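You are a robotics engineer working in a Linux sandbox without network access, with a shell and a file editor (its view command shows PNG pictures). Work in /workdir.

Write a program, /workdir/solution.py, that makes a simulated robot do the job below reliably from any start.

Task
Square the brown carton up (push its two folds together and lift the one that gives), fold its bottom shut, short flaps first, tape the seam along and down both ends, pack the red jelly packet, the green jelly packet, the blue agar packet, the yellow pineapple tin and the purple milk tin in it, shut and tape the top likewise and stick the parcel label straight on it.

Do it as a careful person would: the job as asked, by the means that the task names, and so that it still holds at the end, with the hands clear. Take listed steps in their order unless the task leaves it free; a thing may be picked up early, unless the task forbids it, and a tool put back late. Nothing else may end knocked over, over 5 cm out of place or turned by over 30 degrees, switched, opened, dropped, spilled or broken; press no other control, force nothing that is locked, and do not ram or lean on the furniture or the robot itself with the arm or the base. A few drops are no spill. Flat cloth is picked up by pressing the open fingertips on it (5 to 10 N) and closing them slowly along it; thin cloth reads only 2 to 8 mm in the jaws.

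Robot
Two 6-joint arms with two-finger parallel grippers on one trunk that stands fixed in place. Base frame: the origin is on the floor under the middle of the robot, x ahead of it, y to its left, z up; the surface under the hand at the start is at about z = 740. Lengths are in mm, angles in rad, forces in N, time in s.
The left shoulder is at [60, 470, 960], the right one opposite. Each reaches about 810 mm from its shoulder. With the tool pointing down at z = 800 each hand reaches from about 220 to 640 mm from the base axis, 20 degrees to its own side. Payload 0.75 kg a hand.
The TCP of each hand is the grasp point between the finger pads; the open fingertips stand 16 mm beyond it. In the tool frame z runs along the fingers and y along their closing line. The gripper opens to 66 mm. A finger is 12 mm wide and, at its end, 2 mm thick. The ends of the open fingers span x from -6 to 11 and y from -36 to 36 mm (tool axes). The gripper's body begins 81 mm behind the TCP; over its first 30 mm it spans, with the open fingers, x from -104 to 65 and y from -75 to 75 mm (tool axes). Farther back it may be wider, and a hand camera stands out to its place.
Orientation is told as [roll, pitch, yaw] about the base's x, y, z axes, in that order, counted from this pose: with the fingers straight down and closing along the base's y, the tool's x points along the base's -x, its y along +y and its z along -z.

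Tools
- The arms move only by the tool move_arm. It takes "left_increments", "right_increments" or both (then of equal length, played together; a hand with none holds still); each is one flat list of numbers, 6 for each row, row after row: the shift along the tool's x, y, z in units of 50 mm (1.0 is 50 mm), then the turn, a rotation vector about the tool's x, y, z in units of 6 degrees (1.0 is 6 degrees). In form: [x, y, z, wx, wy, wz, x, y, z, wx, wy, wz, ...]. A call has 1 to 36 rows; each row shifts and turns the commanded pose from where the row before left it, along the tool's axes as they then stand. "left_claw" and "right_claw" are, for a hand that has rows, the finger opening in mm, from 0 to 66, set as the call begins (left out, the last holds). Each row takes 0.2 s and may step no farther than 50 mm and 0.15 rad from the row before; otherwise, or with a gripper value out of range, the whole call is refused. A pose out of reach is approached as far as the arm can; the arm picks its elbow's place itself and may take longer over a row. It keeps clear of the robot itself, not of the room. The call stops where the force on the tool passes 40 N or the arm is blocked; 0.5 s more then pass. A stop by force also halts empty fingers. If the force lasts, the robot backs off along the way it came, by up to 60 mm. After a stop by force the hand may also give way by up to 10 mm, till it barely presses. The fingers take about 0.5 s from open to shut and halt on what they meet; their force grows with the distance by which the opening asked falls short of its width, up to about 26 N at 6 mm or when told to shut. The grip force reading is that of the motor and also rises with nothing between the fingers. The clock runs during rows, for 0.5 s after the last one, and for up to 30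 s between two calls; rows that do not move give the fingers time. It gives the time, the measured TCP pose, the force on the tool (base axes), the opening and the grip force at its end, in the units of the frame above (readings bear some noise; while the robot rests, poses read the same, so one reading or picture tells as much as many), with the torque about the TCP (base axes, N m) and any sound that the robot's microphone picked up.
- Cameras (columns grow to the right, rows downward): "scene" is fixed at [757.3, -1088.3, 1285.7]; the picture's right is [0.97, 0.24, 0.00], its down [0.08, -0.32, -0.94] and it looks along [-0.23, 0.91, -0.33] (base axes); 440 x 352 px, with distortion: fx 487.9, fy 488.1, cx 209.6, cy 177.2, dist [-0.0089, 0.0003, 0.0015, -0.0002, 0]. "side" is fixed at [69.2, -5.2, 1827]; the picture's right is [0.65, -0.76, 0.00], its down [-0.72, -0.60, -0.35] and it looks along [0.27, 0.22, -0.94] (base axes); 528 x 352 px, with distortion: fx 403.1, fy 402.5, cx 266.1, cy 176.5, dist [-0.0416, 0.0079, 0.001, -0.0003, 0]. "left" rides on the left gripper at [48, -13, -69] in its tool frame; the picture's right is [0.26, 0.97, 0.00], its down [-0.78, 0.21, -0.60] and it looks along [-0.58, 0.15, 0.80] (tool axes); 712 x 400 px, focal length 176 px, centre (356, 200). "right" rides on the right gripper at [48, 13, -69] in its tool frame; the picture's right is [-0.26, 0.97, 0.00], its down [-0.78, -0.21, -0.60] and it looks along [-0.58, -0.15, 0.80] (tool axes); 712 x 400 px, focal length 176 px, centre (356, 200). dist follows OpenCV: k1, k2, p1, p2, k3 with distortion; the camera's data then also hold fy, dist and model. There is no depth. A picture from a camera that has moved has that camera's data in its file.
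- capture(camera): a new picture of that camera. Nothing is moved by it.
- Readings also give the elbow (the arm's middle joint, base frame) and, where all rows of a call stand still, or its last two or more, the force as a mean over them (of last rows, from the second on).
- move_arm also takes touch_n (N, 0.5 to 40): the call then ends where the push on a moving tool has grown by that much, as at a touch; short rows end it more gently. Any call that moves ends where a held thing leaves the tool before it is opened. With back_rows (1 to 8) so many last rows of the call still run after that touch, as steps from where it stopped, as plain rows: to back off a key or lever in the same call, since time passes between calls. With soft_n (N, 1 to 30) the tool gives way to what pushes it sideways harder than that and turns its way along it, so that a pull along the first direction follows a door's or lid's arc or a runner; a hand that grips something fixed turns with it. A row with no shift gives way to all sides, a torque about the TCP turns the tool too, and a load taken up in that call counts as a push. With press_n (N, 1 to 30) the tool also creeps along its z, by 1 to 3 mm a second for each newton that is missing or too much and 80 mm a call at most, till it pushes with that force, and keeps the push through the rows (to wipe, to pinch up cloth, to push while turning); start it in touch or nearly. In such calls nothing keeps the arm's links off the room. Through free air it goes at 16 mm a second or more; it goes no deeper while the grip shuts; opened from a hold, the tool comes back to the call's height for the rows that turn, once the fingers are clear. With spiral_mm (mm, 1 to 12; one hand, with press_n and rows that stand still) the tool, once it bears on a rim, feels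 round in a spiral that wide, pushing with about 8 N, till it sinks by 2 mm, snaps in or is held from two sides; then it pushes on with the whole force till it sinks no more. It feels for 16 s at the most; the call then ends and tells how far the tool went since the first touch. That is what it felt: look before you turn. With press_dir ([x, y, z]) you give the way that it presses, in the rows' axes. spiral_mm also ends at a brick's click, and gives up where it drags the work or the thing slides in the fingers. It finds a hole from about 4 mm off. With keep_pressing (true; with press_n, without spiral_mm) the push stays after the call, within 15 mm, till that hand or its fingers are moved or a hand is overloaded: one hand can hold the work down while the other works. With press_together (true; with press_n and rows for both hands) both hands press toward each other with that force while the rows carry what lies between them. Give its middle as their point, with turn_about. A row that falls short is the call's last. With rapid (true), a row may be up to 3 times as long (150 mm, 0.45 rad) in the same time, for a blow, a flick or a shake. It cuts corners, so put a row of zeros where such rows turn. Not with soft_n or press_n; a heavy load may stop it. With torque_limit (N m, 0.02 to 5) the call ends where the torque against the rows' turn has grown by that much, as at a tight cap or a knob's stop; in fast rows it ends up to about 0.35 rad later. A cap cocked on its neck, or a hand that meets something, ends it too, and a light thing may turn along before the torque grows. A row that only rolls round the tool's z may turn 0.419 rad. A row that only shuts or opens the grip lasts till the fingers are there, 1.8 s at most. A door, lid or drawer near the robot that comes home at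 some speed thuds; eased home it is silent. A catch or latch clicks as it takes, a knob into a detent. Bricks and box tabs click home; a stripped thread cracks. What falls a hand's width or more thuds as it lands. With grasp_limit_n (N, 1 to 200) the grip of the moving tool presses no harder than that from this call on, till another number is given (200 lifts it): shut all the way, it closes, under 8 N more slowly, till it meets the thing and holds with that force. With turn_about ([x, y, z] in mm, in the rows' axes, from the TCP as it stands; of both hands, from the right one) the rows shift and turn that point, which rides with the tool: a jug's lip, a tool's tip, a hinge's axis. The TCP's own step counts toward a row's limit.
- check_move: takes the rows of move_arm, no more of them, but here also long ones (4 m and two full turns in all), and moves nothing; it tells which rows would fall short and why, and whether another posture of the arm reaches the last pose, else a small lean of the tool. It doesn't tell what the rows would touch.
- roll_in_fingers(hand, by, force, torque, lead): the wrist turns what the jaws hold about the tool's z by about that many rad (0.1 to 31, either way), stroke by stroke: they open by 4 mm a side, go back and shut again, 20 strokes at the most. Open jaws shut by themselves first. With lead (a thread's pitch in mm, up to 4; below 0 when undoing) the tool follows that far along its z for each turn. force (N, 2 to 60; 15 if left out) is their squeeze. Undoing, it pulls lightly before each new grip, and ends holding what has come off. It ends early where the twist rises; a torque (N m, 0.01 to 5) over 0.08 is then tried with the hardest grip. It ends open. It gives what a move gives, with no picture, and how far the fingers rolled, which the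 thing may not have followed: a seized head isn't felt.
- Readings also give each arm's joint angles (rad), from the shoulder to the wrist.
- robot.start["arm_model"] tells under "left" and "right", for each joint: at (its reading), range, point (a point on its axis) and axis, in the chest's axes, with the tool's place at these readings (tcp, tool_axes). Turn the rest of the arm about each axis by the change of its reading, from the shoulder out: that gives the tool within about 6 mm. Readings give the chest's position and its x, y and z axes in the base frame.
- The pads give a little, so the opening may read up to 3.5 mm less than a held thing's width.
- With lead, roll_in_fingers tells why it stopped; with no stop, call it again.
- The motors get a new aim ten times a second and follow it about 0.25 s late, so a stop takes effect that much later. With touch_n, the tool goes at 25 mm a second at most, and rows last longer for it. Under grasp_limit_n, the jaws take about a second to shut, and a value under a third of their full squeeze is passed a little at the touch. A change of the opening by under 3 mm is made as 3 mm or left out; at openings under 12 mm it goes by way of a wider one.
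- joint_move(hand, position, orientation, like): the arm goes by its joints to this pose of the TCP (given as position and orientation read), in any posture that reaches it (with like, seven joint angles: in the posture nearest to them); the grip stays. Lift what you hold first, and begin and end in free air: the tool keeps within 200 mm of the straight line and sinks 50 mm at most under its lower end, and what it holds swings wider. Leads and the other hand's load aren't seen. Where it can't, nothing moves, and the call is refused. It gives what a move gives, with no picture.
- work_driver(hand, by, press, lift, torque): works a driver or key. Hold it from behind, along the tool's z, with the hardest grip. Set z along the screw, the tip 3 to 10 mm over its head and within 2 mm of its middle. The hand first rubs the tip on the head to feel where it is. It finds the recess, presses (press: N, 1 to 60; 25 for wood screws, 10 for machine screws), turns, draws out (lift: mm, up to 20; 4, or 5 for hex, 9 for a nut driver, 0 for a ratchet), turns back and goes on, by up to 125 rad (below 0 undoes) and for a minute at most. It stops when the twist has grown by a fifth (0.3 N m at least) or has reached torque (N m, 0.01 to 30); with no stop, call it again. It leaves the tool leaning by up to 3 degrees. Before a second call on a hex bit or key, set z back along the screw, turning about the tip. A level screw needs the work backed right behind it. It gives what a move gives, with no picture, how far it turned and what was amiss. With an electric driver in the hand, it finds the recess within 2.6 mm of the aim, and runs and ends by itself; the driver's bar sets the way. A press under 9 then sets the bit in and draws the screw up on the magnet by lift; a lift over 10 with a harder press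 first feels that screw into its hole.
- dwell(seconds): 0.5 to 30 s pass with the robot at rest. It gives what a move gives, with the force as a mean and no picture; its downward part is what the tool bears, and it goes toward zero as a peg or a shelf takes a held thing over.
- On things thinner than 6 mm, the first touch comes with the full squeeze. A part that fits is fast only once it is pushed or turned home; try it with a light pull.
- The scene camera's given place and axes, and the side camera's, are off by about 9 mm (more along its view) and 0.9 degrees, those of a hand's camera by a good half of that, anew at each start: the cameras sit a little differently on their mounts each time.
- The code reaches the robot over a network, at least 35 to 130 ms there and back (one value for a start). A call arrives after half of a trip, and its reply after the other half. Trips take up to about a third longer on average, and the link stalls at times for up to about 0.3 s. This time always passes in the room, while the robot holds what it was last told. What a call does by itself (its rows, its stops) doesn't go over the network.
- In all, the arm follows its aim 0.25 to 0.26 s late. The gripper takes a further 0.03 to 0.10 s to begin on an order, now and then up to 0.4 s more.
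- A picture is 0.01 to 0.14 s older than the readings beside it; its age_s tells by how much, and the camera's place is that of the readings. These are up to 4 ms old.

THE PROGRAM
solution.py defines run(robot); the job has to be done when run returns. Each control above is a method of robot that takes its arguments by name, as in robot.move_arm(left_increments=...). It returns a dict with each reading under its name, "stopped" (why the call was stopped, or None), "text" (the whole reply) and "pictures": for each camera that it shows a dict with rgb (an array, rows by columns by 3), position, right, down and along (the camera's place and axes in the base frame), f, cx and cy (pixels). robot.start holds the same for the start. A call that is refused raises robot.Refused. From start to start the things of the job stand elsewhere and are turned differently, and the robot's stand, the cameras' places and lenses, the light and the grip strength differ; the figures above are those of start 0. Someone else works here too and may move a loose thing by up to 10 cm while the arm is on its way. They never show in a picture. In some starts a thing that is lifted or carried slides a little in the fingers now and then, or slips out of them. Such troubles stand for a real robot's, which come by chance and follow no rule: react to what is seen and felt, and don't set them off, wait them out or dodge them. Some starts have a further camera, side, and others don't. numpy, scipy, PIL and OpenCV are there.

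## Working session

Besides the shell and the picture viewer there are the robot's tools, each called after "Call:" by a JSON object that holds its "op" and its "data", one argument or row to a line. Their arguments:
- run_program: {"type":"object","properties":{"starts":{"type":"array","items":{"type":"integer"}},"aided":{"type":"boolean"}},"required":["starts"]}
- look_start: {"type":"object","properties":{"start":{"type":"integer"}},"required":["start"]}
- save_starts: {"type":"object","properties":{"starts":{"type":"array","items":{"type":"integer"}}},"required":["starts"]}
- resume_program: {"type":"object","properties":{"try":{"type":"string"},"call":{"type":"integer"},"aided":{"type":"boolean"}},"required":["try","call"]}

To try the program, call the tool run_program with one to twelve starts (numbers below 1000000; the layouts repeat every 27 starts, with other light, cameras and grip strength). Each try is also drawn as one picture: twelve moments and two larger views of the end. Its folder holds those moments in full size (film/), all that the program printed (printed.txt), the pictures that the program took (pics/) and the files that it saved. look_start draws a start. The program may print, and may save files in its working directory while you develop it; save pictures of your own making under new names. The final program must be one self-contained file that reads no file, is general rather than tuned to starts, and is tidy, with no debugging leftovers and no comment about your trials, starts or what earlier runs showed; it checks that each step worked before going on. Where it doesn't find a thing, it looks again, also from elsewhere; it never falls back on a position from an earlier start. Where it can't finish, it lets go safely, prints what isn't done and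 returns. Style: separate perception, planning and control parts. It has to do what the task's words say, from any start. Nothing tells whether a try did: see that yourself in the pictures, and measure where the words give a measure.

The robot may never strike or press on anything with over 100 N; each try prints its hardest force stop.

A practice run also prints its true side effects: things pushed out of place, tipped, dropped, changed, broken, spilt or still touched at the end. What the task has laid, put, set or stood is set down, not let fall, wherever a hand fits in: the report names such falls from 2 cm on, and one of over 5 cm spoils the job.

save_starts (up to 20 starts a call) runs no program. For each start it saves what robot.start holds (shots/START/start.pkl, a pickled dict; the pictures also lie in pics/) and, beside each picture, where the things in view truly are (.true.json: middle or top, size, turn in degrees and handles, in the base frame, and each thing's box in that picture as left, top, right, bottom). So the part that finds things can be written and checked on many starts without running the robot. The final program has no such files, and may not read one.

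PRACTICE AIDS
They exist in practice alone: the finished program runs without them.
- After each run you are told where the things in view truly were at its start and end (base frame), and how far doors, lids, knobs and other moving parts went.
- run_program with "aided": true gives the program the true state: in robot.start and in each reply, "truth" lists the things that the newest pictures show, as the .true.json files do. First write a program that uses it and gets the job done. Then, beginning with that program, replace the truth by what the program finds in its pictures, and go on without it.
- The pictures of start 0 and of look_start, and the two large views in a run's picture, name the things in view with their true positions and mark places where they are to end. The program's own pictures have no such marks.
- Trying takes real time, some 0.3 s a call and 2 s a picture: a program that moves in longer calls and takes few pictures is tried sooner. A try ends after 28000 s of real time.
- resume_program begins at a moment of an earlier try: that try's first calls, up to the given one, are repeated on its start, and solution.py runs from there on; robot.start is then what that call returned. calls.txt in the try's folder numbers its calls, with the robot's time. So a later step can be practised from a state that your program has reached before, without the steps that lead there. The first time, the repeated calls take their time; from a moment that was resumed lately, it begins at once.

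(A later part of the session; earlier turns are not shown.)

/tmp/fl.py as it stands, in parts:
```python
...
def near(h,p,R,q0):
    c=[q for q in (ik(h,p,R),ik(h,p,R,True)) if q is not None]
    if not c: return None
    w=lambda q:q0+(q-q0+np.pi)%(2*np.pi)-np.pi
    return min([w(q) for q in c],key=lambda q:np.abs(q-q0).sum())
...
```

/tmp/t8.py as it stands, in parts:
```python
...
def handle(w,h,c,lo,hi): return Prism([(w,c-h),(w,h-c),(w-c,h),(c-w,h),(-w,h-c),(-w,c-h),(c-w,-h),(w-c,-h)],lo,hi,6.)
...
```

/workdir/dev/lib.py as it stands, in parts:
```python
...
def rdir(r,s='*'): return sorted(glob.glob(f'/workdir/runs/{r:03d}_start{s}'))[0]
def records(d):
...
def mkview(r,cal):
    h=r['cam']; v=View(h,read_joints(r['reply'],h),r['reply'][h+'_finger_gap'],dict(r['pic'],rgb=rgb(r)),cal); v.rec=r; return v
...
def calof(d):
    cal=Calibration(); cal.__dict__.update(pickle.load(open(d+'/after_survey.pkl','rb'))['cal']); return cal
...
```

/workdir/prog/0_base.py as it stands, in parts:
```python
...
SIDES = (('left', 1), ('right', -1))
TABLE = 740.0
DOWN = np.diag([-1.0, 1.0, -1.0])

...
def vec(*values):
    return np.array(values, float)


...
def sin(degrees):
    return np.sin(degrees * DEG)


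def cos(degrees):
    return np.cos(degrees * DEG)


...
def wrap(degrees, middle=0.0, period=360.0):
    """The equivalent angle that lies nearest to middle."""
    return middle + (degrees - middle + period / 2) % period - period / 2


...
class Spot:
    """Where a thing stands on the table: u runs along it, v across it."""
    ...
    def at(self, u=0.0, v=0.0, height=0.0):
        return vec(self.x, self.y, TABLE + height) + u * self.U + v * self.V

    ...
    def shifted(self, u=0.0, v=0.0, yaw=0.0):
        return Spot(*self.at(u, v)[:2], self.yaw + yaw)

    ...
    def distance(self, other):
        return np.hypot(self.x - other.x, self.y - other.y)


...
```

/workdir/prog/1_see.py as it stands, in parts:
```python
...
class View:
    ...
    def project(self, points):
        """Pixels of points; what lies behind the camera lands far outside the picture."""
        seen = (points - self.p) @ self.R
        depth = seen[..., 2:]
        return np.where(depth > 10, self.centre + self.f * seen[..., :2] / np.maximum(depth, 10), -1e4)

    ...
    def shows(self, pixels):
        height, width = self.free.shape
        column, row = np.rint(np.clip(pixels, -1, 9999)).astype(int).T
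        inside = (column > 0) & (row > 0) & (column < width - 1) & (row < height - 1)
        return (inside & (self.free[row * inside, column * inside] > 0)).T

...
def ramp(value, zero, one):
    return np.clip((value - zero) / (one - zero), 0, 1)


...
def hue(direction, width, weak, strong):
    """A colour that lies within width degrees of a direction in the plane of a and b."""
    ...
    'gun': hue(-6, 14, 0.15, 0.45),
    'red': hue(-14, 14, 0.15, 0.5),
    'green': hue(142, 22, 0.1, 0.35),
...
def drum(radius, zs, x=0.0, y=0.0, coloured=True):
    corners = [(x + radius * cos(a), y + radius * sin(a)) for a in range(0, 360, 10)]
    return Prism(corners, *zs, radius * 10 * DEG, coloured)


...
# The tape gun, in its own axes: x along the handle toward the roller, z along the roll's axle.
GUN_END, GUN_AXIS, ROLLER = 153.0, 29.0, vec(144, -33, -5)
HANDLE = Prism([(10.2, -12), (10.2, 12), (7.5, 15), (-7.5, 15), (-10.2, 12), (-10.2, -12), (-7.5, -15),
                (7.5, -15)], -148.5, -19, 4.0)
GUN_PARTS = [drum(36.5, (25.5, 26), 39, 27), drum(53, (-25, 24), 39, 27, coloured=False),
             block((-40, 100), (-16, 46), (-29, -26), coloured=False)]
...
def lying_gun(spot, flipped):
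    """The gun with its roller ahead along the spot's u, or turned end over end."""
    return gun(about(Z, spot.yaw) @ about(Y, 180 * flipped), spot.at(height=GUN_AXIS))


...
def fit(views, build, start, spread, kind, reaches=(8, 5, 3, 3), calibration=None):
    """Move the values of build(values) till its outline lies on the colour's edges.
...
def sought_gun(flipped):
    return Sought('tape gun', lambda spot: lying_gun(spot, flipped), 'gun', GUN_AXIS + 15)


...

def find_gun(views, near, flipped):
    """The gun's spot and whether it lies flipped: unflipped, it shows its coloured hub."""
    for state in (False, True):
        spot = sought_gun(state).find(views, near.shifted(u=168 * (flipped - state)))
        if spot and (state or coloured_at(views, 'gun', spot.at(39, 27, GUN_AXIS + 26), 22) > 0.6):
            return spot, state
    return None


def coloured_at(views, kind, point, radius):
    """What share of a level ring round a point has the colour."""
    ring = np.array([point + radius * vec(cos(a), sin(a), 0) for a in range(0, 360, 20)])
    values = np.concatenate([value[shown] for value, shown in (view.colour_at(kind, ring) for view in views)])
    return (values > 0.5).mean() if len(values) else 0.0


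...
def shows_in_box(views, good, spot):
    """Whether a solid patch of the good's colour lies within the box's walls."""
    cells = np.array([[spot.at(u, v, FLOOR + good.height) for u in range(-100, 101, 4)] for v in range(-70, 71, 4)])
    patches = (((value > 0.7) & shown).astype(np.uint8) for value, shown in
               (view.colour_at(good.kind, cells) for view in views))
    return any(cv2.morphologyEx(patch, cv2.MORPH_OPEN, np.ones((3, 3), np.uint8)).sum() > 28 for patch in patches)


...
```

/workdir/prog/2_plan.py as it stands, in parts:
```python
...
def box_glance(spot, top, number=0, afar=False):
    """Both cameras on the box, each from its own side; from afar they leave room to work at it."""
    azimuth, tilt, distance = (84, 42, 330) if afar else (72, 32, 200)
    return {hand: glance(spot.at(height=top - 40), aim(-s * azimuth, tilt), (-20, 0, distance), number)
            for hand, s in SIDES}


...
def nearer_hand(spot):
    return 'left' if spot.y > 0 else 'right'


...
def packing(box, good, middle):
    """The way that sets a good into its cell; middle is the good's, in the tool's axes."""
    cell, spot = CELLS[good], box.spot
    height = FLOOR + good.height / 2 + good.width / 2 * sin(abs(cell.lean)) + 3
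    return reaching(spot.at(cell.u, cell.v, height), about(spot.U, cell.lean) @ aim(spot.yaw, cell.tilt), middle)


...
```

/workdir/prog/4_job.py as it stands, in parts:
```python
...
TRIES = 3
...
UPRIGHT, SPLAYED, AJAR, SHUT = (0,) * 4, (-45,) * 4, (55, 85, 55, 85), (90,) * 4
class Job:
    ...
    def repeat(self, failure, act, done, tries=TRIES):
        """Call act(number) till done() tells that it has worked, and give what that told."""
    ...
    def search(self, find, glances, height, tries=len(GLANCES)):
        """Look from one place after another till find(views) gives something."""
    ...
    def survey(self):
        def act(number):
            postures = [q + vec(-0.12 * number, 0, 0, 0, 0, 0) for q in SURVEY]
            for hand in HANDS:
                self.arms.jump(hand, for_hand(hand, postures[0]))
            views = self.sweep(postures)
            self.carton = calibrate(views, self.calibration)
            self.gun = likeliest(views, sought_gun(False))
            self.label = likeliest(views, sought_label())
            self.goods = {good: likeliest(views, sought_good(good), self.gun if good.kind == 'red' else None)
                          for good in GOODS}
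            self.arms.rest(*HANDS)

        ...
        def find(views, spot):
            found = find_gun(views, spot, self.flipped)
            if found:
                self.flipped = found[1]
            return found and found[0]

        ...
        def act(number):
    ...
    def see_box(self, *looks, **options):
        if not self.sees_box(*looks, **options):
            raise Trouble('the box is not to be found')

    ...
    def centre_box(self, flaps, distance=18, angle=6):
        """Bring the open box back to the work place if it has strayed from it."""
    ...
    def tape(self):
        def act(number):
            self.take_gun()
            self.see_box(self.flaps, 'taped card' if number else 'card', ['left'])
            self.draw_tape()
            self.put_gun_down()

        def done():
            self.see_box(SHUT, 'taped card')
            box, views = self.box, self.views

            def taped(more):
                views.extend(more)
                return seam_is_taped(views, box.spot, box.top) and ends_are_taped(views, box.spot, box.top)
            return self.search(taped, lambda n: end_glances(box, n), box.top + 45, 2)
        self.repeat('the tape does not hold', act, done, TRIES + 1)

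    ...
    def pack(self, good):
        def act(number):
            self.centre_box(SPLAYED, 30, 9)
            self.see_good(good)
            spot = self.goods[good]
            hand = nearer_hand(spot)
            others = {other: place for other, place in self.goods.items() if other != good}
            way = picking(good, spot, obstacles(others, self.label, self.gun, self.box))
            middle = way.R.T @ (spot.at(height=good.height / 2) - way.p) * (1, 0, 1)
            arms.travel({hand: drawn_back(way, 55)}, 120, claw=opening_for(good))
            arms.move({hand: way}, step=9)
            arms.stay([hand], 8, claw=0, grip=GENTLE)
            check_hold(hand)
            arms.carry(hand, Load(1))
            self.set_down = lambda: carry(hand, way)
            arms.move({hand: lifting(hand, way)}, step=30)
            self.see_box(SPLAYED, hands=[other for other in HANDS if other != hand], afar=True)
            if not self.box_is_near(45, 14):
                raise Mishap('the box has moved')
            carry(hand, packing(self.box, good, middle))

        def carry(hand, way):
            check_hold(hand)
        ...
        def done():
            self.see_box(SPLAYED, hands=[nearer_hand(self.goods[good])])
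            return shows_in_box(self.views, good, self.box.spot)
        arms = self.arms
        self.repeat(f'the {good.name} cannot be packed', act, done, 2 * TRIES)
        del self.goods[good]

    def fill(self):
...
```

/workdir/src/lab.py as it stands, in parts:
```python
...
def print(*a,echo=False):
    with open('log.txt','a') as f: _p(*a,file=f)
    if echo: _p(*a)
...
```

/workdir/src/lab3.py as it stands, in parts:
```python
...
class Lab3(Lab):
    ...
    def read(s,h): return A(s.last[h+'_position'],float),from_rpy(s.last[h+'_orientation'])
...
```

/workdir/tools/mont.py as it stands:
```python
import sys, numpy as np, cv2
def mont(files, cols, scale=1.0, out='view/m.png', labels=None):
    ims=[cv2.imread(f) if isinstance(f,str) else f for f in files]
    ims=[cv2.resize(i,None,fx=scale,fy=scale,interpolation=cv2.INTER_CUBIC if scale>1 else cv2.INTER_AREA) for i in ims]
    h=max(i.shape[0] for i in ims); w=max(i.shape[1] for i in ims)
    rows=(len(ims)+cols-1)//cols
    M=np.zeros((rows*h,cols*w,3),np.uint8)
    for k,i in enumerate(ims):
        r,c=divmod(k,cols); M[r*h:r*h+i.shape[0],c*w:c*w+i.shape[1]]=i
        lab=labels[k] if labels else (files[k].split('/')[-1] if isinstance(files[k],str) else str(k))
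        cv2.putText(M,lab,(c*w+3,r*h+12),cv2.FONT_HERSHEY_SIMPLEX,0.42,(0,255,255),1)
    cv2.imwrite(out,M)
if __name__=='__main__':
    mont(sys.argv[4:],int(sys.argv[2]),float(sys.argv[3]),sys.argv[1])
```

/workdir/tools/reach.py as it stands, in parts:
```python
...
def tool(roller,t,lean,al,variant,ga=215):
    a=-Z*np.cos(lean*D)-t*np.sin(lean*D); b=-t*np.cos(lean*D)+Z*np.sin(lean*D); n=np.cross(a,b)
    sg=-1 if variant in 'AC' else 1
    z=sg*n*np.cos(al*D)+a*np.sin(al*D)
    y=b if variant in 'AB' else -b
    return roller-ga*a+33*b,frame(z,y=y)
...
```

View /workdir/view/m.png

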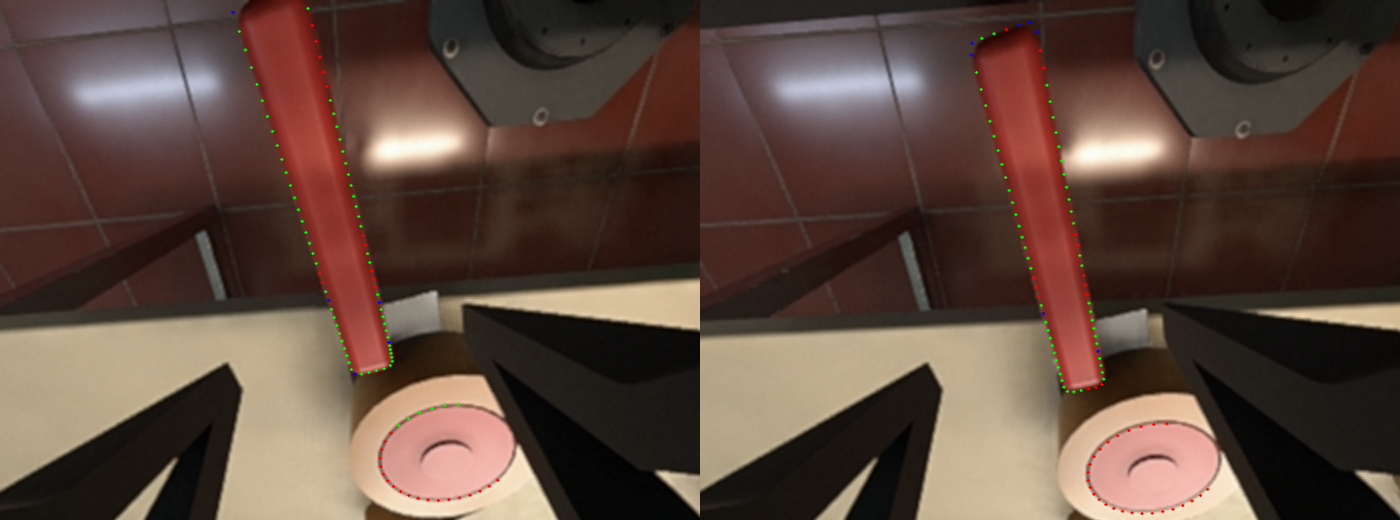

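```bash
cd /workdir && cat > /tmp/f.py <<'E'
exec(open('/workdir/dev/lib.py').read())
from multiprocessing import Pool
def abl(v,pts):
    px=v.project(np.array(pts)); ok=v.shows(px)
    if ok.sum()<3: return None
    c,r=np.rint(px[ok]).astype(int).T
    return np.r_[np.median(v.chroma[r,c]-v.calibration.tint[v.hand],axis=0),np.median(v.bright[r,c])/v.calibration.light[v.hand]]
def one(d):
    try: cal=calof(d if '101_' not in d else rdir(97,147)); recs=records(d)
    except Exception as e: return []
    out=[]
    for r in recs:
        if r['cam']!='right' or r['tag'] not in('park_gun','return_gun','tape1','tape2'): continue
        t=r['seen'].get('red tape gun')
        if not t or t['centre'][2]>775: continue
        v=mkview(r,cal); fl=abs(wrap(t['yaw']))>90
        S=Spot(*t['centre'][:2],wrap(t['yaw'],0,180)).shifted(v=-17 if not fl else -10)
        if np.linalg.norm(v.tool.p-S.at(95 if fl else -75,0,119))>130: continue
        f=fit([v],lambda q:lying_gun(Spot(*q),fl)[:1],astuple(S),(10,10,10),'gun',(12,7,5,3,3)); S=f.spot
        un=S.shifted(u=168*fl); flp=S.shifted(u=-168*(not fl))
        hub=abl(v,[un.at(39+22*cos(a),27+22*sin(a),GUN_AXIS+26) for a in range(0,360,20)])
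        han=abl(v,[un.at(u,0,GUN_AXIS+15) for u in range(-140,-25,10)])
        out.append((d[-12:],r['n'],fl,f.match,hub,han,cal.tint['right']))
    return out
with Pool(2) as p: R=sum(p.map(one,sorted(glob.glob('/workdir/runs/09[4-7]_*')+glob.glob('/workdir/runs/101_*'))),[])
pickle.dump(R,open('/tmp/f.pkl','wb'))
seen=set()
for d,n,fl,m,hub,han,t in R:
    if not fl and hub is not None and (d,round(hub[0],1)) not in seen: seen.add((d,round(hub[0],1))); print(d,n,'%.2f'%m,hub,han,t)
F=np.array([r[4] for r in R if r[2] and r[4] is not None]); print(len(F),sum(r[2] for r in R),F.min(0),F.max(0))
H=np.array([r[5] for r in R if r[2]]); print(H.min(0),H.max(0),min(r[3] for r in R if r[2]))
E
python3 /tmp/f.py
```

```text
096_start100 38 0.97 [ 0.85 -0.07  0.85] [ 0.8  -0.07  0.69] [0.12 0.23]
096_start106 38 0.93 [ 0.45 -0.19  0.99] [ 0.64 -0.09  0.76] [0.12 0.25]
096_start112 38 0.93 [ 0.44 -0.12  1.08] [ 0.8  -0.08  0.8 ] [0.17 0.3 ]
096_start112 302 1.00 [ 0.45 -0.11  1.01] [ 0.76 -0.07  0.78] [0.17 0.3 ]
096_start117 38 0.96 [ 0.56 -0.1   1.37] [ 0.93 -0.01  1.32] [0.14 0.23]
096_start122 38 0.97 [ 0.83 -0.11  0.88] [ 0.72 -0.1   0.62] [0.05 0.23]
096_start128 38 0.94 [ 0.76 -0.06  1.01] [ 0.71 -0.07  0.8 ] [0.08 0.21]
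097_start135 38 0.95 [ 0.45 -0.19  1.16] [ 0.67 -0.09  0.92] [0.09 0.2 ]
097_start136 38 0.97 [ 0.74 -0.08  1.  ] [ 0.76 -0.07  0.73] [0.12 0.24]
097_start137 38 0.95 [ 0.65 -0.1   0.92] [ 0.68 -0.09  0.72] [0.07 0.2 ]
097_start138 38 0.95 [ 0.82 -0.1   0.93] [ 0.74 -0.09  0.69] [0.15 0.28]
097_start141 38 0.94 [ 0.43 -0.13  1.19] [ 0.71 -0.09  0.97] [0.06 0.17]
097_start143 38 0.97 [ 0.86 -0.09  0.98] [ 0.76 -0.08  0.68] [0.12 0.24]
097_start145 38 1.00 [ 0.83 -0.12  0.95] [ 0.82 -0.09  0.69] [0.11 0.2 ]
097_start146 38 0.93 [ 0.68 -0.09  1.08] [ 0.96 -0.03  0.97] [0.19 0.26]
097_start147 38 0.88 [ 0.23 -0.15  1.18] [ 0.76 -0.07  0.86] [0.11 0.22]
097_start147 52 0.92 [ 0.47 -0.13  1.04] [ 0.83 -0.07  0.84] [0.11 0.22]
097_start148 38 0.95 [ 0.7  -0.07  1.  ] [ 0.74 -0.07  0.83] [0.06 0.14]
097_start156 38 0.96 [ 0.92 -0.07  0.81] [ 0.78 -0.08  0.61] [0.16 0.25]
097_start161 38 0.90 [ 0.42 -0.14  1.04] [ 0.7  -0.08  0.77] [0.12 0.24]
101_start147 377 0.83 [ 0.22 -0.16  1.24] [ 0.79 -0.06  0.82] [0.11 0.22]
67 67 [-0.05 -0.05  0.73] [-0.03 -0.    1.  ]
[ 0.66 -0.12  0.56] [ 1.09 -0.01  0.99] 0.6436781609195402
```

```bash
cd /workdir && python3 - <<'E'
s=open('prog/1_see.py').read()
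a=s.index("def find_gun("); b=s.index("def coloured_at")
s=s[:a]+'''def find_gun(views, near, flipped):
    """The gun's spot and whether it lies flipped: unflipped, it shows its hub beyond the handle."""
    for state in (False, True):
        spot = sought_gun(state).find(views, near.shifted(u=GUN_SWAP * (flipped - state)))
        if spot:
            unflipped = spot.shifted(u=GUN_SWAP * state)
            if coloured_at(views, 'hub', unflipped.at(*HUB, GUN_AXIS + 26), 22) > 0.6:
                return unflipped, False
            if state and spot.at(-HUB[0], HUB[1])[0] > TABLE_EDGE:
                return spot, True
    return None


'''+s[b:]
s=s.replace("""    'red': hue(-14""","""    'hub': lambda a, b, light: ramp(a - b, 0.1, 0.26),
    'red': hue(-14""")
s=s.replace("GUN_END, GUN_AXIS, ROLLER = 153.0, 29.0, vec(144, -33, -5)\n","GUN_END, GUN_AXIS, HUB, ROLLER = 153.0, 29.0, (39, 27), vec(144, -33, -5)\nGUN_SWAP = 168.0  # between a flipped and an unflipped gun whose handles lie in the same place\n")
s=s.replace("drum(36.5, (25.5, 26), 39, 27), drum(53, (-25, 24), 39, 27, coloured=False)","drum(36.5, (25.5, 26), *HUB), drum(53, (-25, 24), *HUB, coloured=False)")
open('prog/1_see.py','w').write(s)
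s=open('prog/0_base.py').read()
s=s.replace("TABLE = 740.0\n","TABLE, TABLE_EDGE = 740.0, 270.0\n")
open('prog/0_base.py','w').write(s)
s=open('prog/4_job.py').read()
s=s.replace('''        def act(number):
            self.centre_box(SPLAYED, 30, 9)
''','''        def act(number):
            nonlocal released
            released = False
            self.centre_box(SPLAYED, 30, 9)
''')
s=s.replace('''            carry(hand, packing(self.box, good, middle))
''','''            carry(hand, packing(self.box, good, middle))
            released = True
''')
s=s.replace('''            self.see_box(SPLAYED, hands=[nearer_hand(self.goods[good])])
            return shows_in_box(self.views, good, self.box.spot)
        arms = self.arms
''','''            self.see_box(SPLAYED, hands=[nearer_hand(self.goods[good])])
            box = self.box
            return shows_in_box(self.views, good, box.spot) or released and self.search(
                lambda views: shows_in_box(views, good, box.spot), lambda n: box_glance(box.spot, 150, n), 195)
        arms, released = self.arms, False
''')
s=s.replace("self.repeat('the tape does not hold', act, done, TRIES + 1)","self.repeat('the tape does not hold', act, done, 2 * TRIES)")
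open('prog/4_job.py','w').write(s)
E
cat > /tmp/g.py <<'E'
exec(open('/workdir/dev/lib.py').read())
from multiprocessing import Pool
def one(d):
    try: cal=calof(d if '101_' not in d else rdir(97,147)); recs=records(d)
    except Exception as e: return ''
    out=[]
    for r in recs:
        if r['cam']!='right' or r['tag'] not in('park_gun','return_gun','tape1','tape2'): continue
        t=r['seen'].get('red tape gun')
        if not t or t['centre'][2]>775: continue
        v=mkview(r,cal); fl=abs(wrap(t['yaw']))>90
        S=Spot(*t['centre'][:2],wrap(t['yaw'],0,180)).shifted(v=-17 if not fl else -10)
        if np.linalg.norm(v.tool.p-S.at(95 if fl else -75,0,119))>60: continue
        f=find_gun([v],S,fl)
        out.append('None' if f is None else f"{'ok' if f[1]==fl else 'WRONG'}{'F' if fl else 'U'}{f[0].distance(S):.0f}")
    return d[-12:]+' '+' '.join(out[:9])
with Pool(2) as p: print('\n'.join(p.map(one,sorted(glob.glob('/workdir/runs/09[6-7]_*')+glob.glob('/workdir/runs/101_*')))))
E
python3 /tmp/g.py; dev/lg.sh 97 147 park_gun | head -30;  WATCH="tin packet" dev/go.sh stick_label ""
```

```text
096_start100 okU9 okF13 okF15
096_start106 okU5 okF3 okF4
096_start112 okU7 okF12 okF13 okF13 okF12 okU8
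096_start117 okU4 okF10 okF10
096_start122 okU6 okF9 okF8 okF9 okF8 okU6
096_start128 okU5 okF8 okF8 okF9
097_start135 okU7 okF13 okF14 okF13 okF14 okU8 okU7 okU7
097_start136 okU2 okF8 okF8 okF8 okF8 okU2
097_start137 okU4 okF4 okF5 okF5 okF4 okU3
097_start138 okU6 okF8 okF7 okF7 okF13 okU7
097_start141 okU2 okF4 okF4 okF9 okF5 okF4
097_start143 okU8 okF8 okF9
097_start145 okU6 okF6 okF5 okF5 okF5 okU6
097_start146 okU7 okF8 okF10 okF9 okF10 okU6
097_start147 okU11 okU11 okU9 okF4 okF6 okF6 okF6 okF6
097_start148 okU5 okF3 okF4 okF4 okF3 okU6
097_start156 okU7 okF6 okF7 okF6 okF6 okU7
097_start161 okU5 okU4 okU6 okF8 okF7 okF7 okF8 okU4
101_start147 okF6 okF6 okU10 okU10 okU10 okU10 okU9 okU10 okU10
== 097_start147
#37 r [434 -337 857] e[-1 0 -2] F[1 -1 3] g66/0
   fit gun [ 503 -325   11] m0.75 n87 s0.7
   fit gun [ 338 -356   11] m1.00 n66 s0.7
#39 r [430 -338 858] e[-1 0 -1] F[0 1 3] g66/0
   fit gun [ 503 -325   11] m0.75 n87 s0.8
   fit gun [ 338 -356   11] m0.98 n65 s0.8
#41 r [425 -340 817] e[-1 -1 -1] F[2 0 4] g52/0
#42 r [424 -340 772] e[-2 -1 -1] F[1 1 3] g52/0
#43 r [422 -341 770] e[-4 -2 -3] F[-2 0 4] g22/10
#44 r [300 -364 977] e[1 -1 -2] F[8 2 -4] g22/10
#45 r [298 -364 977] e[-1 -1 -2] F[4 1 -4] g22/33
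#46 r [299 -364 1032] e[0 -1 -2] F[2 0 -8] g22/32
#47 r [492 -555 983] e[1 -2 1] F[0 0 0] g22/33
#48 r [395 -556 781] e[1 -3 1] F[-4 1 1] g22/12
#49 r [396 -556 780] e[1 -3 0] F[-4 2 2] g55/0
#50 r [395 -556 840] e[1 -3 0] F[1 0 -6] g55/0
#51 r [409 -555 857] e[-1 -2 -2] F[2 -1 3] g66/0
   fit gun [ 482 -559    2] m0.93 n108 s0.5
#53 r [390 -564 818] e[-1 -2 0] F[1 0 3] g54/0
#54 r [390 -563 772] e[-1 -2 -1] F[1 0 4] g51/0
#55 r [390 -564 771] e[-1 -3 -2] F[2 0 4] g22/10
#56 r [470 -560 979] e[0 -1 0] F[-7 2 -5] g22/10
#57 r [471 -560 979] e[1 -1 0] F[-5 2 -4] g22/32
#58 r [470 -561 1032] e[1 -1 -2] F[2 -1 -9] g22/32
#59 r [386 -553 988] e[1 0 6] F[11 1 18] g22/33
#60 r [576 -554 781] e[1 -1 1] F[4 -1 4] g22/13
#61 r [575 -553 778] e[-1 0 -2] F[-1 0 2] g55/0
#62 r [575 -554 841] e[0 -1 1] F[2 0 -5] g55/0
#63 r [582 -554 861] e[2 -1 2] F[1 -1 3] g66/0
2403 solution.py
```

Call:
{"op": "run_program", "data": {
  "starts": [167,169,178,179,180,184,185,186,166,172,187,181],
  "aided": true
}}

```text
start 167: the program ran to its end; ended at 867 s after 352 calls; force stops 0; side effects: none; picture: runs/102_start167/film.png
truly, at the start (base frame, mm): brown carton middle [486.0, 2.0, 742.0], turned -91.0 degrees; red jelly packet middle [342.0, 278.0, 755.0], turned -88.0 degrees; brown carton inside top [447.0, 3.0, 818.0], turned -91.0 degrees; green jelly packet middle [411.0, 265.0, 755.0], turned -89.0 degrees; blue agar packet middle [434.0, 377.0, 752.0], turned -83.0 degrees; yellow pineapple tin middle [330.0, 401.0, 758.0], turned -116.0 degrees; purple milk tin middle [350.0, -435.0, 757.0], turned -80.0 degrees; parcel label middle [560.0, 298.0, 815.0], turned -104.0 degrees; brown carton back bottom flap middle [400.0, -147.0, 751.0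], turned to 0.0 degrees (shut 90.0, open 0.0); brown carton right bottom flap middle [404.0, -177.0, 744.0], turned to -0.0 degrees (shut 90.0, open 0.0); brown carton front bottom flap middle [402.0, 3.0, 742.0], turned to 0.0 degrees (shut 90.0, open 0.0); brown carton left bottom flap middle [407.0, 33.0, 748.0], turned to 0.0 degrees (shut 90.0, open 0.0); brown carton back wall middle [484.0, -148.0, 751.0], turned to 178.0 degrees (shut 90.0, open 0.0); brown carton left wall middle [487.0, 32.0, 748.0], turned to 2.0 degrees (shut 90.0, open 0.0); label feeder middle [585.0, 292.0, 777.0], turned -104.0 degrees; brown carton back top flap middle [568.0, -149.0, 751.0], turned to 0.0 degrees (shut 90.0, open 0.0)
truly, at the end (base frame, mm): brown carton middle [460.0, 74.0, 787.0], turned -50.0 degrees; red jelly packet middle [468.0, 1.0, 762.0], turned -51.0 degrees; green jelly packet middle [412.0, -47.0, 762.0], turned -52.0 degrees; blue agar packet middle [339.0, 51.0, 759.0], turned -51.0 degrees; yellow pineapple tin middle [393.0, 100.0, 765.0], turned -88.0 degrees; purple milk tin middle [414.0, 40.0, 760.0], turned -83.0 degrees; parcel label middle [380.0, 7.0, 835.0], turned -140.0 degrees; red tape gun middle [448.0, -332.0, 769.0], turned 1.0 degrees; label feeder middle [585.0, 292.0, 777.0], turned -104.0 degrees; brown carton left top flap middle [360.0, 76.0, 829.0], turned to 90.0 degrees (shut 90.0, open 0.0); brown carton left wall middle [334.0, 104.0, 787.0], turned to 87.4 degrees (shut 90.0, open 0.0); brown carton front top flap middle [430.0, 50.0, 833.0], turned to 90.3 degrees (shut 90.0, open 0.0); brown carton right top flap middle [446.0, -31.0, 829.0], turned to 90.0 degrees (shut 90.0, open 0.0); brown carton right wall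 middle [472.0, -59.0, 787.0], turned to 87.4 degrees (shut 90.0, open 0.0); brown carton back top flap middle [376.0, -5.0, 833.0], turned to 90.3 degrees (shut 90.0, open 0.0); brown carton left bottom flap middle [360.0, 76.0, 745.0], turned to 89.7 degrees (shut 90.0, open 0.0)
truly, parts that move: brown carton back bottom flap turns from 90 (shut) to 0 (open) degrees: 0 at the start, -1.5 to 90.6 on the way, 90 at the end; brown carton right bottom flap turns from 90 (shut) to 0 (open) degrees: -0 at the start, -1.9 to 172 on the way, 89.7 at the end; brown carton front bottom flap turns from 90 (shut) to 0 (open) degrees: 0 at the start, -1.4 to 90.5 on the way, 90.1 at the end; brown carton left bottom flap turns from 90 (shut) to 0 (open) degrees: 0 at the start, -1.3 to 172 on the way, 89.7 at the end; brown carton back wall turns from 90 (shut) to 0 (open) degrees: 178 at the start, 45 to 178 on the way, 92.6 at the end; brown carton left wall turns from 90 (shut) to 0 (open) degrees: 2 at the start, 2 to 135 on the way, 87.4 at the end; brown carton back top flap turns from 90 (shut) to 0 (open) degrees: 0 at the start, -81.5 to 90.3 on the way, 90.3 at the end; brown carton right wall turns from 90 (shut) to 0 (open) degrees: 2 at the start, 2 to 89.7 on the way, 87.4 at the end
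survey 36; park_gun 51; square 77; stand_up 93; fold_bottom 109; tape1 149; turn_box 171; fill 250; fold_top 269; tape2 309; return_gun 327; stick_label 352;

start 169: the program ran to its end; ended at 856 s after 351 calls; force stops 0; side effects: none; picture: runs/102_start169/film.png
truly, at the start (base frame, mm): brown carton middle [440.0, -13.0, 742.0], turned -96.0 degrees; red jelly packet middle [299.0, 198.0, 755.0], turned -99.0 degrees; brown carton inside top [401.0, -9.0, 818.0], turned -96.0 degrees; green jelly packet middle [414.0, 222.0, 755.0], turned -92.0 degrees; blue agar packet middle [407.0, 323.0, 752.0], turned -88.0 degrees; yellow pineapple tin middle [320.0, 332.0, 758.0], turned -97.0 degrees; purple milk tin middle [370.0, -495.0, 757.0], turned -90.0 degrees; parcel label middle [583.0, 287.0, 815.0], turned -105.0 degrees; brown carton left bottom flap middle [364.0, 26.0, 748.0], turned to 0.0 degrees (shut 90.0, open 0.0); brown carton left wall middle [444.0, 17.0, 748.0], turned to 2.0 degrees (shut 90.0, open 0.0); brown carton front bottom flap middle [357.0, -4.0, 742.0], turned to 0.0 degrees (shut 90.0, open 0.0); brown carton back bottom flap middle [341.0, -153.0, 751.0], turned to 0.0 degrees (shut 90.0, open 0.0); label feeder middle [608.0, 280.0, 777.0], turned -105.0 degrees; brown carton right bottom flap middle [342.0, -183.0, 744.0], turned to -0.0 degrees (shut 90.0, open 0.0); brown carton left top flap middle [523.0, 9.0, 748.0], turned to 0.0 degrees (shut 90.0, open 0.0); brown carton back wall middle [425.0, -162.0, 751.0], turned to 178.0 degrees (shut 90.0, open 0.0)
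truly, at the end (base frame, mm): brown carton middle [455.0, 74.0, 787.0], turned -50.0 degrees; brown carton inside top [397.0, 24.0, 748.0], turned -50.0 degrees; green jelly packet middle [408.0, -45.0, 762.0], turned -50.0 degrees; blue agar packet middle [332.0, 48.0, 759.0], turned -50.0 degrees; yellow pineapple tin middle [383.0, 102.0, 765.0], turned -65.0 degrees; purple milk tin middle [416.0, 44.0, 760.0], turned -69.0 degrees; parcel label middle [378.0, 4.0, 835.0], turned -139.0 degrees; red tape gun middle [440.0, -370.0, 769.0], turned 10.0 degrees; label feeder middle [608.0, 280.0, 777.0], turned -105.0 degrees; brown carton left top flap middle [356.0, 75.0, 829.0], turned to 90.0 degrees (shut 90.0, open 0.0); brown carton left wall middle [330.0, 103.0, 787.0], turned to 87.4 degrees (shut 90.0, open 0.0); brown carton front top flap middle [426.0, 49.0, 833.0], turned to 90.3 degrees (shut 90.0, open 0.0); brown carton right top flap middle [442.0, -32.0, 829.0], turned to 90.0 degrees (shut 90.0, open 0.0); brown carton right wall middle [468.0, -60.0, 787.0], turned to 87.4 degrees (shut 90.0, open 0.0); brown carton back top flap middle [372.0, -6.0, 833.0], turned to 90.3 degrees (shut 90.0, open 0.0); brown carton left bottom flap middle [356.0, 75.0, 745.0], turned to 89.7 degrees (shut 90.0, open 0.0)
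truly, parts that move: brown carton left bottom flap turns from 90 (shut) to 0 (open) degrees: 0 at the start, -0.7 to 172 on the way, 89.7 at the end; brown carton left wall turns from 90 (shut) to 0 (open) degrees: 2 at the start, 2 to 135 on the way, 87.4 at the end; brown carton front bottom flap turns from 90 (shut) to 0 (open) degrees: 0 at the start, -1.4 to 90.5 on the way, 90.1 at the end; brown carton back bottom flap turns from 90 (shut) to 0 (open) degrees: 0 at the start, -0.8 to 90.5 on the way, 90 at the end; brown carton right bottom flap turns from 90 (shut) to 0 (open) degrees: -0 at the start, -0.7 to 172 on the way, 89.7 at the end; brown carton left top flap turns from 90 (shut) to 0 (open) degrees: 0 at the start, -73.4 to 116.5 on the way, 90 at the end; brown carton back wall turns from 90 (shut) to 0 (open) degrees: 178 at the start, 45 to 178 on the way, 92.6 at the end; brown carton right wall turns from 90 (shut) to 0 (open) degrees: 2 at the start, 2 to 135 on the way, 87.4 at the end
survey 36; park_gun 51; square 76; stand_up 92; fold_bottom 108; tape1 148; turn_box 170; fill 249; fold_top 268; tape2 308; return_gun 326; stick_label 351;

start 178: the program ran to its end; ended at 862 s after 354 calls; force stops 0; side effects: none; picture: runs/102_start178/film.png
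truly, at the start (base frame, mm): brown carton middle [457.0, 63.0, 742.0], turned -92.0 degrees; red jelly packet middle [325.0, 286.0, 755.0], turned -85.0 degrees; brown carton inside top [418.0, 64.0, 818.0], turned -92.0 degrees; green jelly packet middle [406.0, 284.0, 755.0], turned -99.0 degrees; blue agar packet middle [422.0, 434.0, 752.0], turned -120.0 degrees; yellow pineapple tin middle [304.0, 443.0, 758.0], turned -90.0 degrees; purple milk tin middle [347.0, -398.0, 757.0], turned -109.0 degrees; parcel label middle [538.0, 374.0, 815.0], turned -75.0 degrees; brown carton back bottom flap middle [369.0, -85.0, 751.0], turned to 0.0 degrees (shut 90.0, open 0.0); brown carton right bottom flap middle [372.0, -115.0, 744.0], turned to -0.0 degrees (shut 90.0, open 0.0); brown carton front bottom flap middle [373.0, 65.0, 742.0], turned to 0.0 degrees (shut 90.0, open 0.0); brown carton back wall middle [452.0, -87.0, 751.0], turned to 178.0 degrees (shut 90.0, open 0.0); brown carton left bottom flap middle [378.0, 95.0, 748.0], turned to 0.0 degrees (shut 90.0, open 0.0); brown carton right wall middle [452.0, -118.0, 744.0], turned to 2.0 degrees (shut 90.0, open 0.0); brown carton left wall middle [458.0, 93.0, 748.0], turned to 2.0 degrees (shut 90.0, open 0.0); label feeder middle [563.0, 381.0, 777.0], turned -75.0 degrees
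truly, at the end (base frame, mm): brown carton middle [447.0, 59.0, 787.0], turned -51.0 degrees; red jelly packet middle [454.0, -16.0, 762.0], turned -51.0 degrees; brown carton inside top [387.0, 11.0, 748.0], turned -51.0 degrees; green jelly packet middle [397.0, -62.0, 762.0], turned -53.0 degrees; blue agar packet middle [323.0, 41.0, 759.0], turned -50.0 degrees; yellow pineapple tin middle [374.0, 85.0, 765.0], turned -64.0 degrees; parcel label middle [366.0, -10.0, 835.0], turned -141.0 degrees; red tape gun middle [445.0, -266.0, 769.0], turned 10.0 degrees; label feeder middle [563.0, 381.0, 777.0], turned -75.0 degrees; brown carton left top flap middle [347.0, 63.0, 829.0], turned to 90.0 degrees (shut 90.0, open 0.0); brown carton right top flap middle [430.0, -46.0, 829.0], turned to 90.0 degrees (shut 90.0, open 0.0); brown carton right wall middle [455.0, -75.0, 787.0], turned to 87.4 degrees (shut 90.0, open 0.0); brown carton left wall middle [322.0, 92.0, 787.0], turned to 87.4 degrees (shut 90.0, open 0.0); brown carton front top flap middle [417.0, 35.0, 833.0], turned to 90.3 degrees (shut 90.0, open 0.0); brown carton back top flap middle [361.0, -18.0, 833.0], turned to 90.3 degrees (shut 90.0, open 0.0); brown carton back wall middle [331.0, -42.0, 787.0], turned to 92.6 degrees (shut 90.0, open 0.0)
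truly, parts that move: brown carton back bottom flap turns from 90 (shut) to 0 (open) degrees: 0 at the start, -0.8 to 90.5 on the way, 90 at the end; brown carton right bottom flap turns from 90 (shut) to 0 (open) degrees: -0 at the start, -0.9 to 172 on the way, 89.7 at the end; brown carton front bottom flap turns from 90 (shut) to 0 (open) degrees: 0 at the start, -1.4 to 90.5 on the way, 90 at the end; brown carton back wall turns from 90 (shut) to 0 (open) degrees: 178 at the start, 45 to 178 on the way, 92.6 at the end; brown carton left bottom flap turns from 90 (shut) to 0 (open) degrees: 0 at the start, -0.9 to 172 on the way, 89.7 at the end; brown carton right wall turns from 90 (shut) to 0 (open) degrees: 2 at the start, 2 to 135 on the way, 87.4 at the end; brown carton left wall turns from 90 (shut) to 0 (open) degrees: 2 at the start, 2 to 135 on the way, 87.4 at the end; brown carton back top flap turns from 90 (shut) to 0 (open) degrees: 0 at the start, -78.9 to 90.3 on the way, 90.3 at the end
survey 36; park_gun 51; square 76; stand_up 92; fold_bottom 108; tape1 148; turn_box 170; fill 249; fold_top 273; tape2 313; return_gun 329; stick_label 354;

start 179: the program ran to its end; ended at 924 s after 398 calls; force stops 1, the hardest at 40 N; side effects: none; picture: runs/102_start179/film.png
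truly, at the start (base frame, mm): red jelly packet middle [298.0, 417.0, 755.0], turned -104.0 degrees; brown carton inside top [409.0, 175.0, 818.0], turned -100.0 degrees; green jelly packet middle [393.0, 399.0, 755.0], turned -89.0 degrees; blue agar packet middle [416.0, 523.0, 752.0], turned -105.0 degrees; yellow pineapple tin middle [336.0, 528.0, 758.0], turned -67.0 degrees; purple milk tin middle [347.0, -293.0, 757.0], turned -88.0 degrees; parcel label middle [531.0, 457.0, 815.0], turned -76.0 degrees; brown carton left bottom flap middle [375.0, 212.0, 748.0], turned to 0.0 degrees (shut 90.0, open 0.0); brown carton back bottom flap middle [341.0, 35.0, 751.0], turned to 0.0 degrees (shut 90.0, open 0.0); brown carton right bottom flap middle [340.0, 4.0, 744.0], turned to -0.0 degrees (shut 90.0, open 0.0); label feeder middle [556.0, 463.0, 777.0], turned -76.0 degrees; brown carton left wall middle [453.0, 198.0, 748.0], turned to 2.0 degrees (shut 90.0, open 0.0); brown carton front bottom flap middle [366.0, 182.0, 742.0], turned to 0.0 degrees (shut 90.0, open 0.0); brown carton back wall middle [423.0, 21.0, 751.0], turned to 178.0 degrees (shut 90.0, open 0.0); brown carton right wall middle [418.0, -9.0, 744.0], turned to 2.0 degrees (shut 90.0, open 0.0); brown carton left top flap middle [532.0, 185.0, 748.0], turned to 0.0 degrees (shut 90.0, open 0.0)
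truly, at the end (base frame, mm): red jelly packet middle [476.0, -9.0, 762.0], turned -51.0 degrees; brown carton inside top [408.0, 14.0, 748.0], turned -50.0 degrees; green jelly packet middle [418.0, -57.0, 762.0], turned -53.0 degrees; blue agar packet middle [345.0, 41.0, 759.0], turned -49.0 degrees; yellow pineapple tin middle [394.0, 87.0, 765.0], turned -37.0 degrees; purple milk tin middle [422.0, 31.0, 760.0], turned -94.0 degrees; parcel label middle [390.0, -4.0, 835.0], turned -139.0 degrees; label feeder middle [556.0, 463.0, 777.0], turned -76.0 degrees; red tape gun middle [440.0, -182.0, 769.0], turned 10.0 degrees; brown carton left top flap middle [367.0, 65.0, 829.0], turned to 90.0 degrees (shut 90.0, open 0.0); brown carton left wall middle [341.0, 93.0, 787.0], turned to 87.4 degrees (shut 90.0, open 0.0); brown carton right top flap middle [454.0, -42.0, 829.0], turned to 90.0 degrees (shut 90.0, open 0.0); brown carton front top flap middle [438.0, 39.0, 833.0], turned to 90.3 degrees (shut 90.0, open 0.0); brown carton right wall middle [479.0, -70.0, 787.0], turned to 87.4 degrees (shut 90.0, open 0.0); brown carton back top flap middle [383.0, -16.0, 833.0], turned to 90.3 degrees (shut 90.0, open 0.0); brown carton back wall middle [354.0, -40.0, 787.0], turned to 92.6 degrees (shut 90.0, open 0.0)
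truly, parts that move: brown carton left bottom flap turns from 90 (shut) to 0 (open) degrees: 0 at the start, -0.9 to 172 on the way, 89.7 at the end; brown carton back bottom flap turns from 90 (shut) to 0 (open) degrees: 0 at the start, 0 to 90.5 on the way, 90 at the end; brown carton right bottom flap turns from 90 (shut) to 0 (open) degrees: -0 at the start, -2.1 to 172 on the way, 89.7 at the end; brown carton left wall turns from 90 (shut) to 0 (open) degrees: 2 at the start, 2 to 135 on the way, 87.4 at the end; brown carton front bottom flap turns from 90 (shut) to 0 (open) degrees: 0 at the start, 0 to 90.5 on the way, 90 at the end; brown carton back wall turns from 90 (shut) to 0 (open) degrees: 178 at the start, 45 to 178 on the way, 92.6 at the end; brown carton right wall turns from 90 (shut) to 0 (open) degrees: 2 at the start, 2 to 135 on the way, 87.4 at the end; brown carton left top flap turns from 90 (shut) to 0 (open) degrees: 0 at the start, -73.7 to 117 on the way, 90 at the end
survey 36; park_gun 53; square 81; stand_up 97; fold_bottom 113; tape1 171; turn_box 193; fill 298; fold_top 317; tape2 357; return_gun 373; stick_label 398;

start 180: the program ran to its end; ended at 874 s after 372 calls; force stops 1, the hardest at 40 N; side effects: none; picture: runs/102_start180/film.png
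truly, at the start (base frame, mm): red jelly packet middle [362.0, 437.0, 755.0], turned -110.0 degrees; brown carton inside top [460.0, 197.0, 818.0], turned -111.0 degrees; green jelly packet middle [448.0, 411.0, 755.0], turned -86.0 degrees; blue agar packet middle [477.0, 528.0, 752.0], turned -67.0 degrees; yellow pineapple tin middle [351.0, 531.0, 758.0], turned -106.0 degrees; purple milk tin middle [423.0, -285.0, 757.0], turned -108.0 degrees; parcel label middle [577.0, 463.0, 815.0], turned -76.0 degrees; brown carton back bottom flap middle [364.0, 74.0, 751.0], turned to 0.0 degrees (shut 90.0, open 0.0); brown carton right bottom flap middle [357.0, 44.0, 744.0], turned to -0.0 degrees (shut 90.0, open 0.0); brown carton right wall middle [431.0, 15.0, 744.0], turned to 2.0 degrees (shut 90.0, open 0.0); brown carton back wall middle [442.0, 43.0, 751.0], turned to 178.0 degrees (shut 90.0, open 0.0); brown carton front bottom flap middle [419.0, 213.0, 742.0], turned to 0.0 degrees (shut 90.0, open 0.0); brown carton right top flap middle [506.0, -14.0, 744.0], turned to -0.0 degrees (shut 90.0, open 0.0); brown carton back top flap middle [521.0, 13.0, 751.0], turned to 0.0 degrees (shut 90.0, open 0.0); brown carton left bottom flap middle [433.0, 240.0, 748.0], turned to 0.0 degrees (shut 90.0, open 0.0); brown carton left wall middle [508.0, 211.0, 748.0], turned to 2.0 degrees (shut 90.0, open 0.0)
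truly, at the end (base frame, mm): red jelly packet middle [468.0, 4.0, 762.0], turned -48.0 degrees; brown carton inside top [400.0, 27.0, 748.0], turned -49.0 degrees; green jelly packet middle [409.0, -47.0, 762.0], turned -51.0 degrees; blue agar packet middle [336.0, 52.0, 759.0], turned -47.0 degrees; yellow pineapple tin middle [386.0, 102.0, 765.0], turned -76.0 degrees; purple milk tin middle [412.0, 44.0, 760.0], turned -141.0 degrees; parcel label middle [380.0, 9.0, 835.0], turned -138.0 degrees; label feeder middle [603.0, 469.0, 777.0], turned -76.0 degrees; red tape gun middle [490.0, -181.0, 769.0], turned 10.0 degrees; brown carton left top flap middle [357.0, 77.0, 829.0], turned to 90.0 degrees (shut 90.0, open 0.0); brown carton left wall middle [331.0, 105.0, 787.0], turned to 87.4 degrees (shut 90.0, open 0.0); brown carton front top flap middle [429.0, 53.0, 833.0], turned to 90.3 degrees (shut 90.0, open 0.0); brown carton right top flap middle [446.0, -28.0, 829.0], turned to 90.0 degrees (shut 90.0, open 0.0); brown carton right wall middle [472.0, -55.0, 787.0], turned to 87.4 degrees (shut 90.0, open 0.0); brown carton left bottom flap middle [357.0, 77.0, 745.0], turned to 89.7 degrees (shut 90.0, open 0.0); brown carton back top flap middle [375.0, -3.0, 833.0], turned to 90.3 degrees (shut 90.0, open 0.0)
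truly, parts that move: brown carton back bottom flap turns from 90 (shut) to 0 (open) degrees: 0 at the start, -1.5 to 90.5 on the way, 90 at the end; brown carton right bottom flap turns from 90 (shut) to 0 (open) degrees: -0 at the start, -2 to 172 on the way, 89.7 at the end; brown carton right wall turns from 90 (shut) to 0 (open) degrees: 2 at the start, 2 to 135 on the way, 87.4 at the end; brown carton back wall turns from 90 (shut) to 0 (open) degrees: 178 at the start, 45 to 178 on the way, 92.6 at the end; brown carton front bottom flap turns from 90 (shut) to 0 (open) degrees: 0 at the start, -1.4 to 90.5 on the way, 90 at the end; brown carton right top flap turns from 90 (shut) to 0 (open) degrees: -0 at the start, -77.4 to 113.2 on the way, 90 at the end; brown carton back top flap turns from 90 (shut) to 0 (open) degrees: 0 at the start, -79.6 to 90.3 on the way, 90.3 at the end; brown carton left bottom flap turns from 90 (shut) to 0 (open) degrees: 0 at the start, -1.6 to 172 on the way, 89.7 at the end
survey 36; park_gun 53; square 80; stand_up 96; fold_bottom 112; tape1 152; turn_box 174; fill 272; fold_top 291; tape2 331; return_gun 347; stick_label 372;

start 184: the program ran to its end; ended at 945 s after 408 calls; force stops 0; side effects: none; picture: runs/102_start184/film.png
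truly, at the start (base frame, mm): brown carton middle [471.0, -35.0, 742.0], turned -89.0 degrees; red jelly packet middle [324.0, 194.0, 755.0], turned -108.0 degrees; brown carton inside top [431.0, -35.0, 818.0], turned -89.0 degrees; green jelly packet middle [403.0, 228.0, 755.0], turned -87.0 degrees; blue agar packet middle [424.0, 354.0, 752.0], turned -99.0 degrees; yellow pineapple tin middle [310.0, 335.0, 758.0], turned -73.0 degrees; purple milk tin middle [398.0, -493.0, 757.0], turned -91.0 degrees; parcel label middle [568.0, 245.0, 815.0], turned -77.0 degrees; brown carton back bottom flap middle [389.0, -186.0, 751.0], turned to 0.0 degrees (shut 90.0, open 0.0); brown carton front bottom flap middle [387.0, -36.0, 742.0], turned to 0.0 degrees (shut 90.0, open 0.0); brown carton left bottom flap middle [390.0, -6.0, 748.0], turned to 0.0 degrees (shut 90.0, open 0.0); brown carton back wall middle [473.0, -185.0, 751.0], turned to 178.0 degrees (shut 90.0, open 0.0); brown carton left wall middle [470.0, -5.0, 748.0], turned to 2.0 degrees (shut 90.0, open 0.0); label feeder middle [594.0, 250.0, 777.0], turned -77.0 degrees; brown carton back top flap middle [557.0, -183.0, 751.0], turned to 0.0 degrees (shut 90.0, open 0.0); brown carton front top flap middle [554.0, -34.0, 742.0], turned to 0.0 degrees (shut 90.0, open 0.0)
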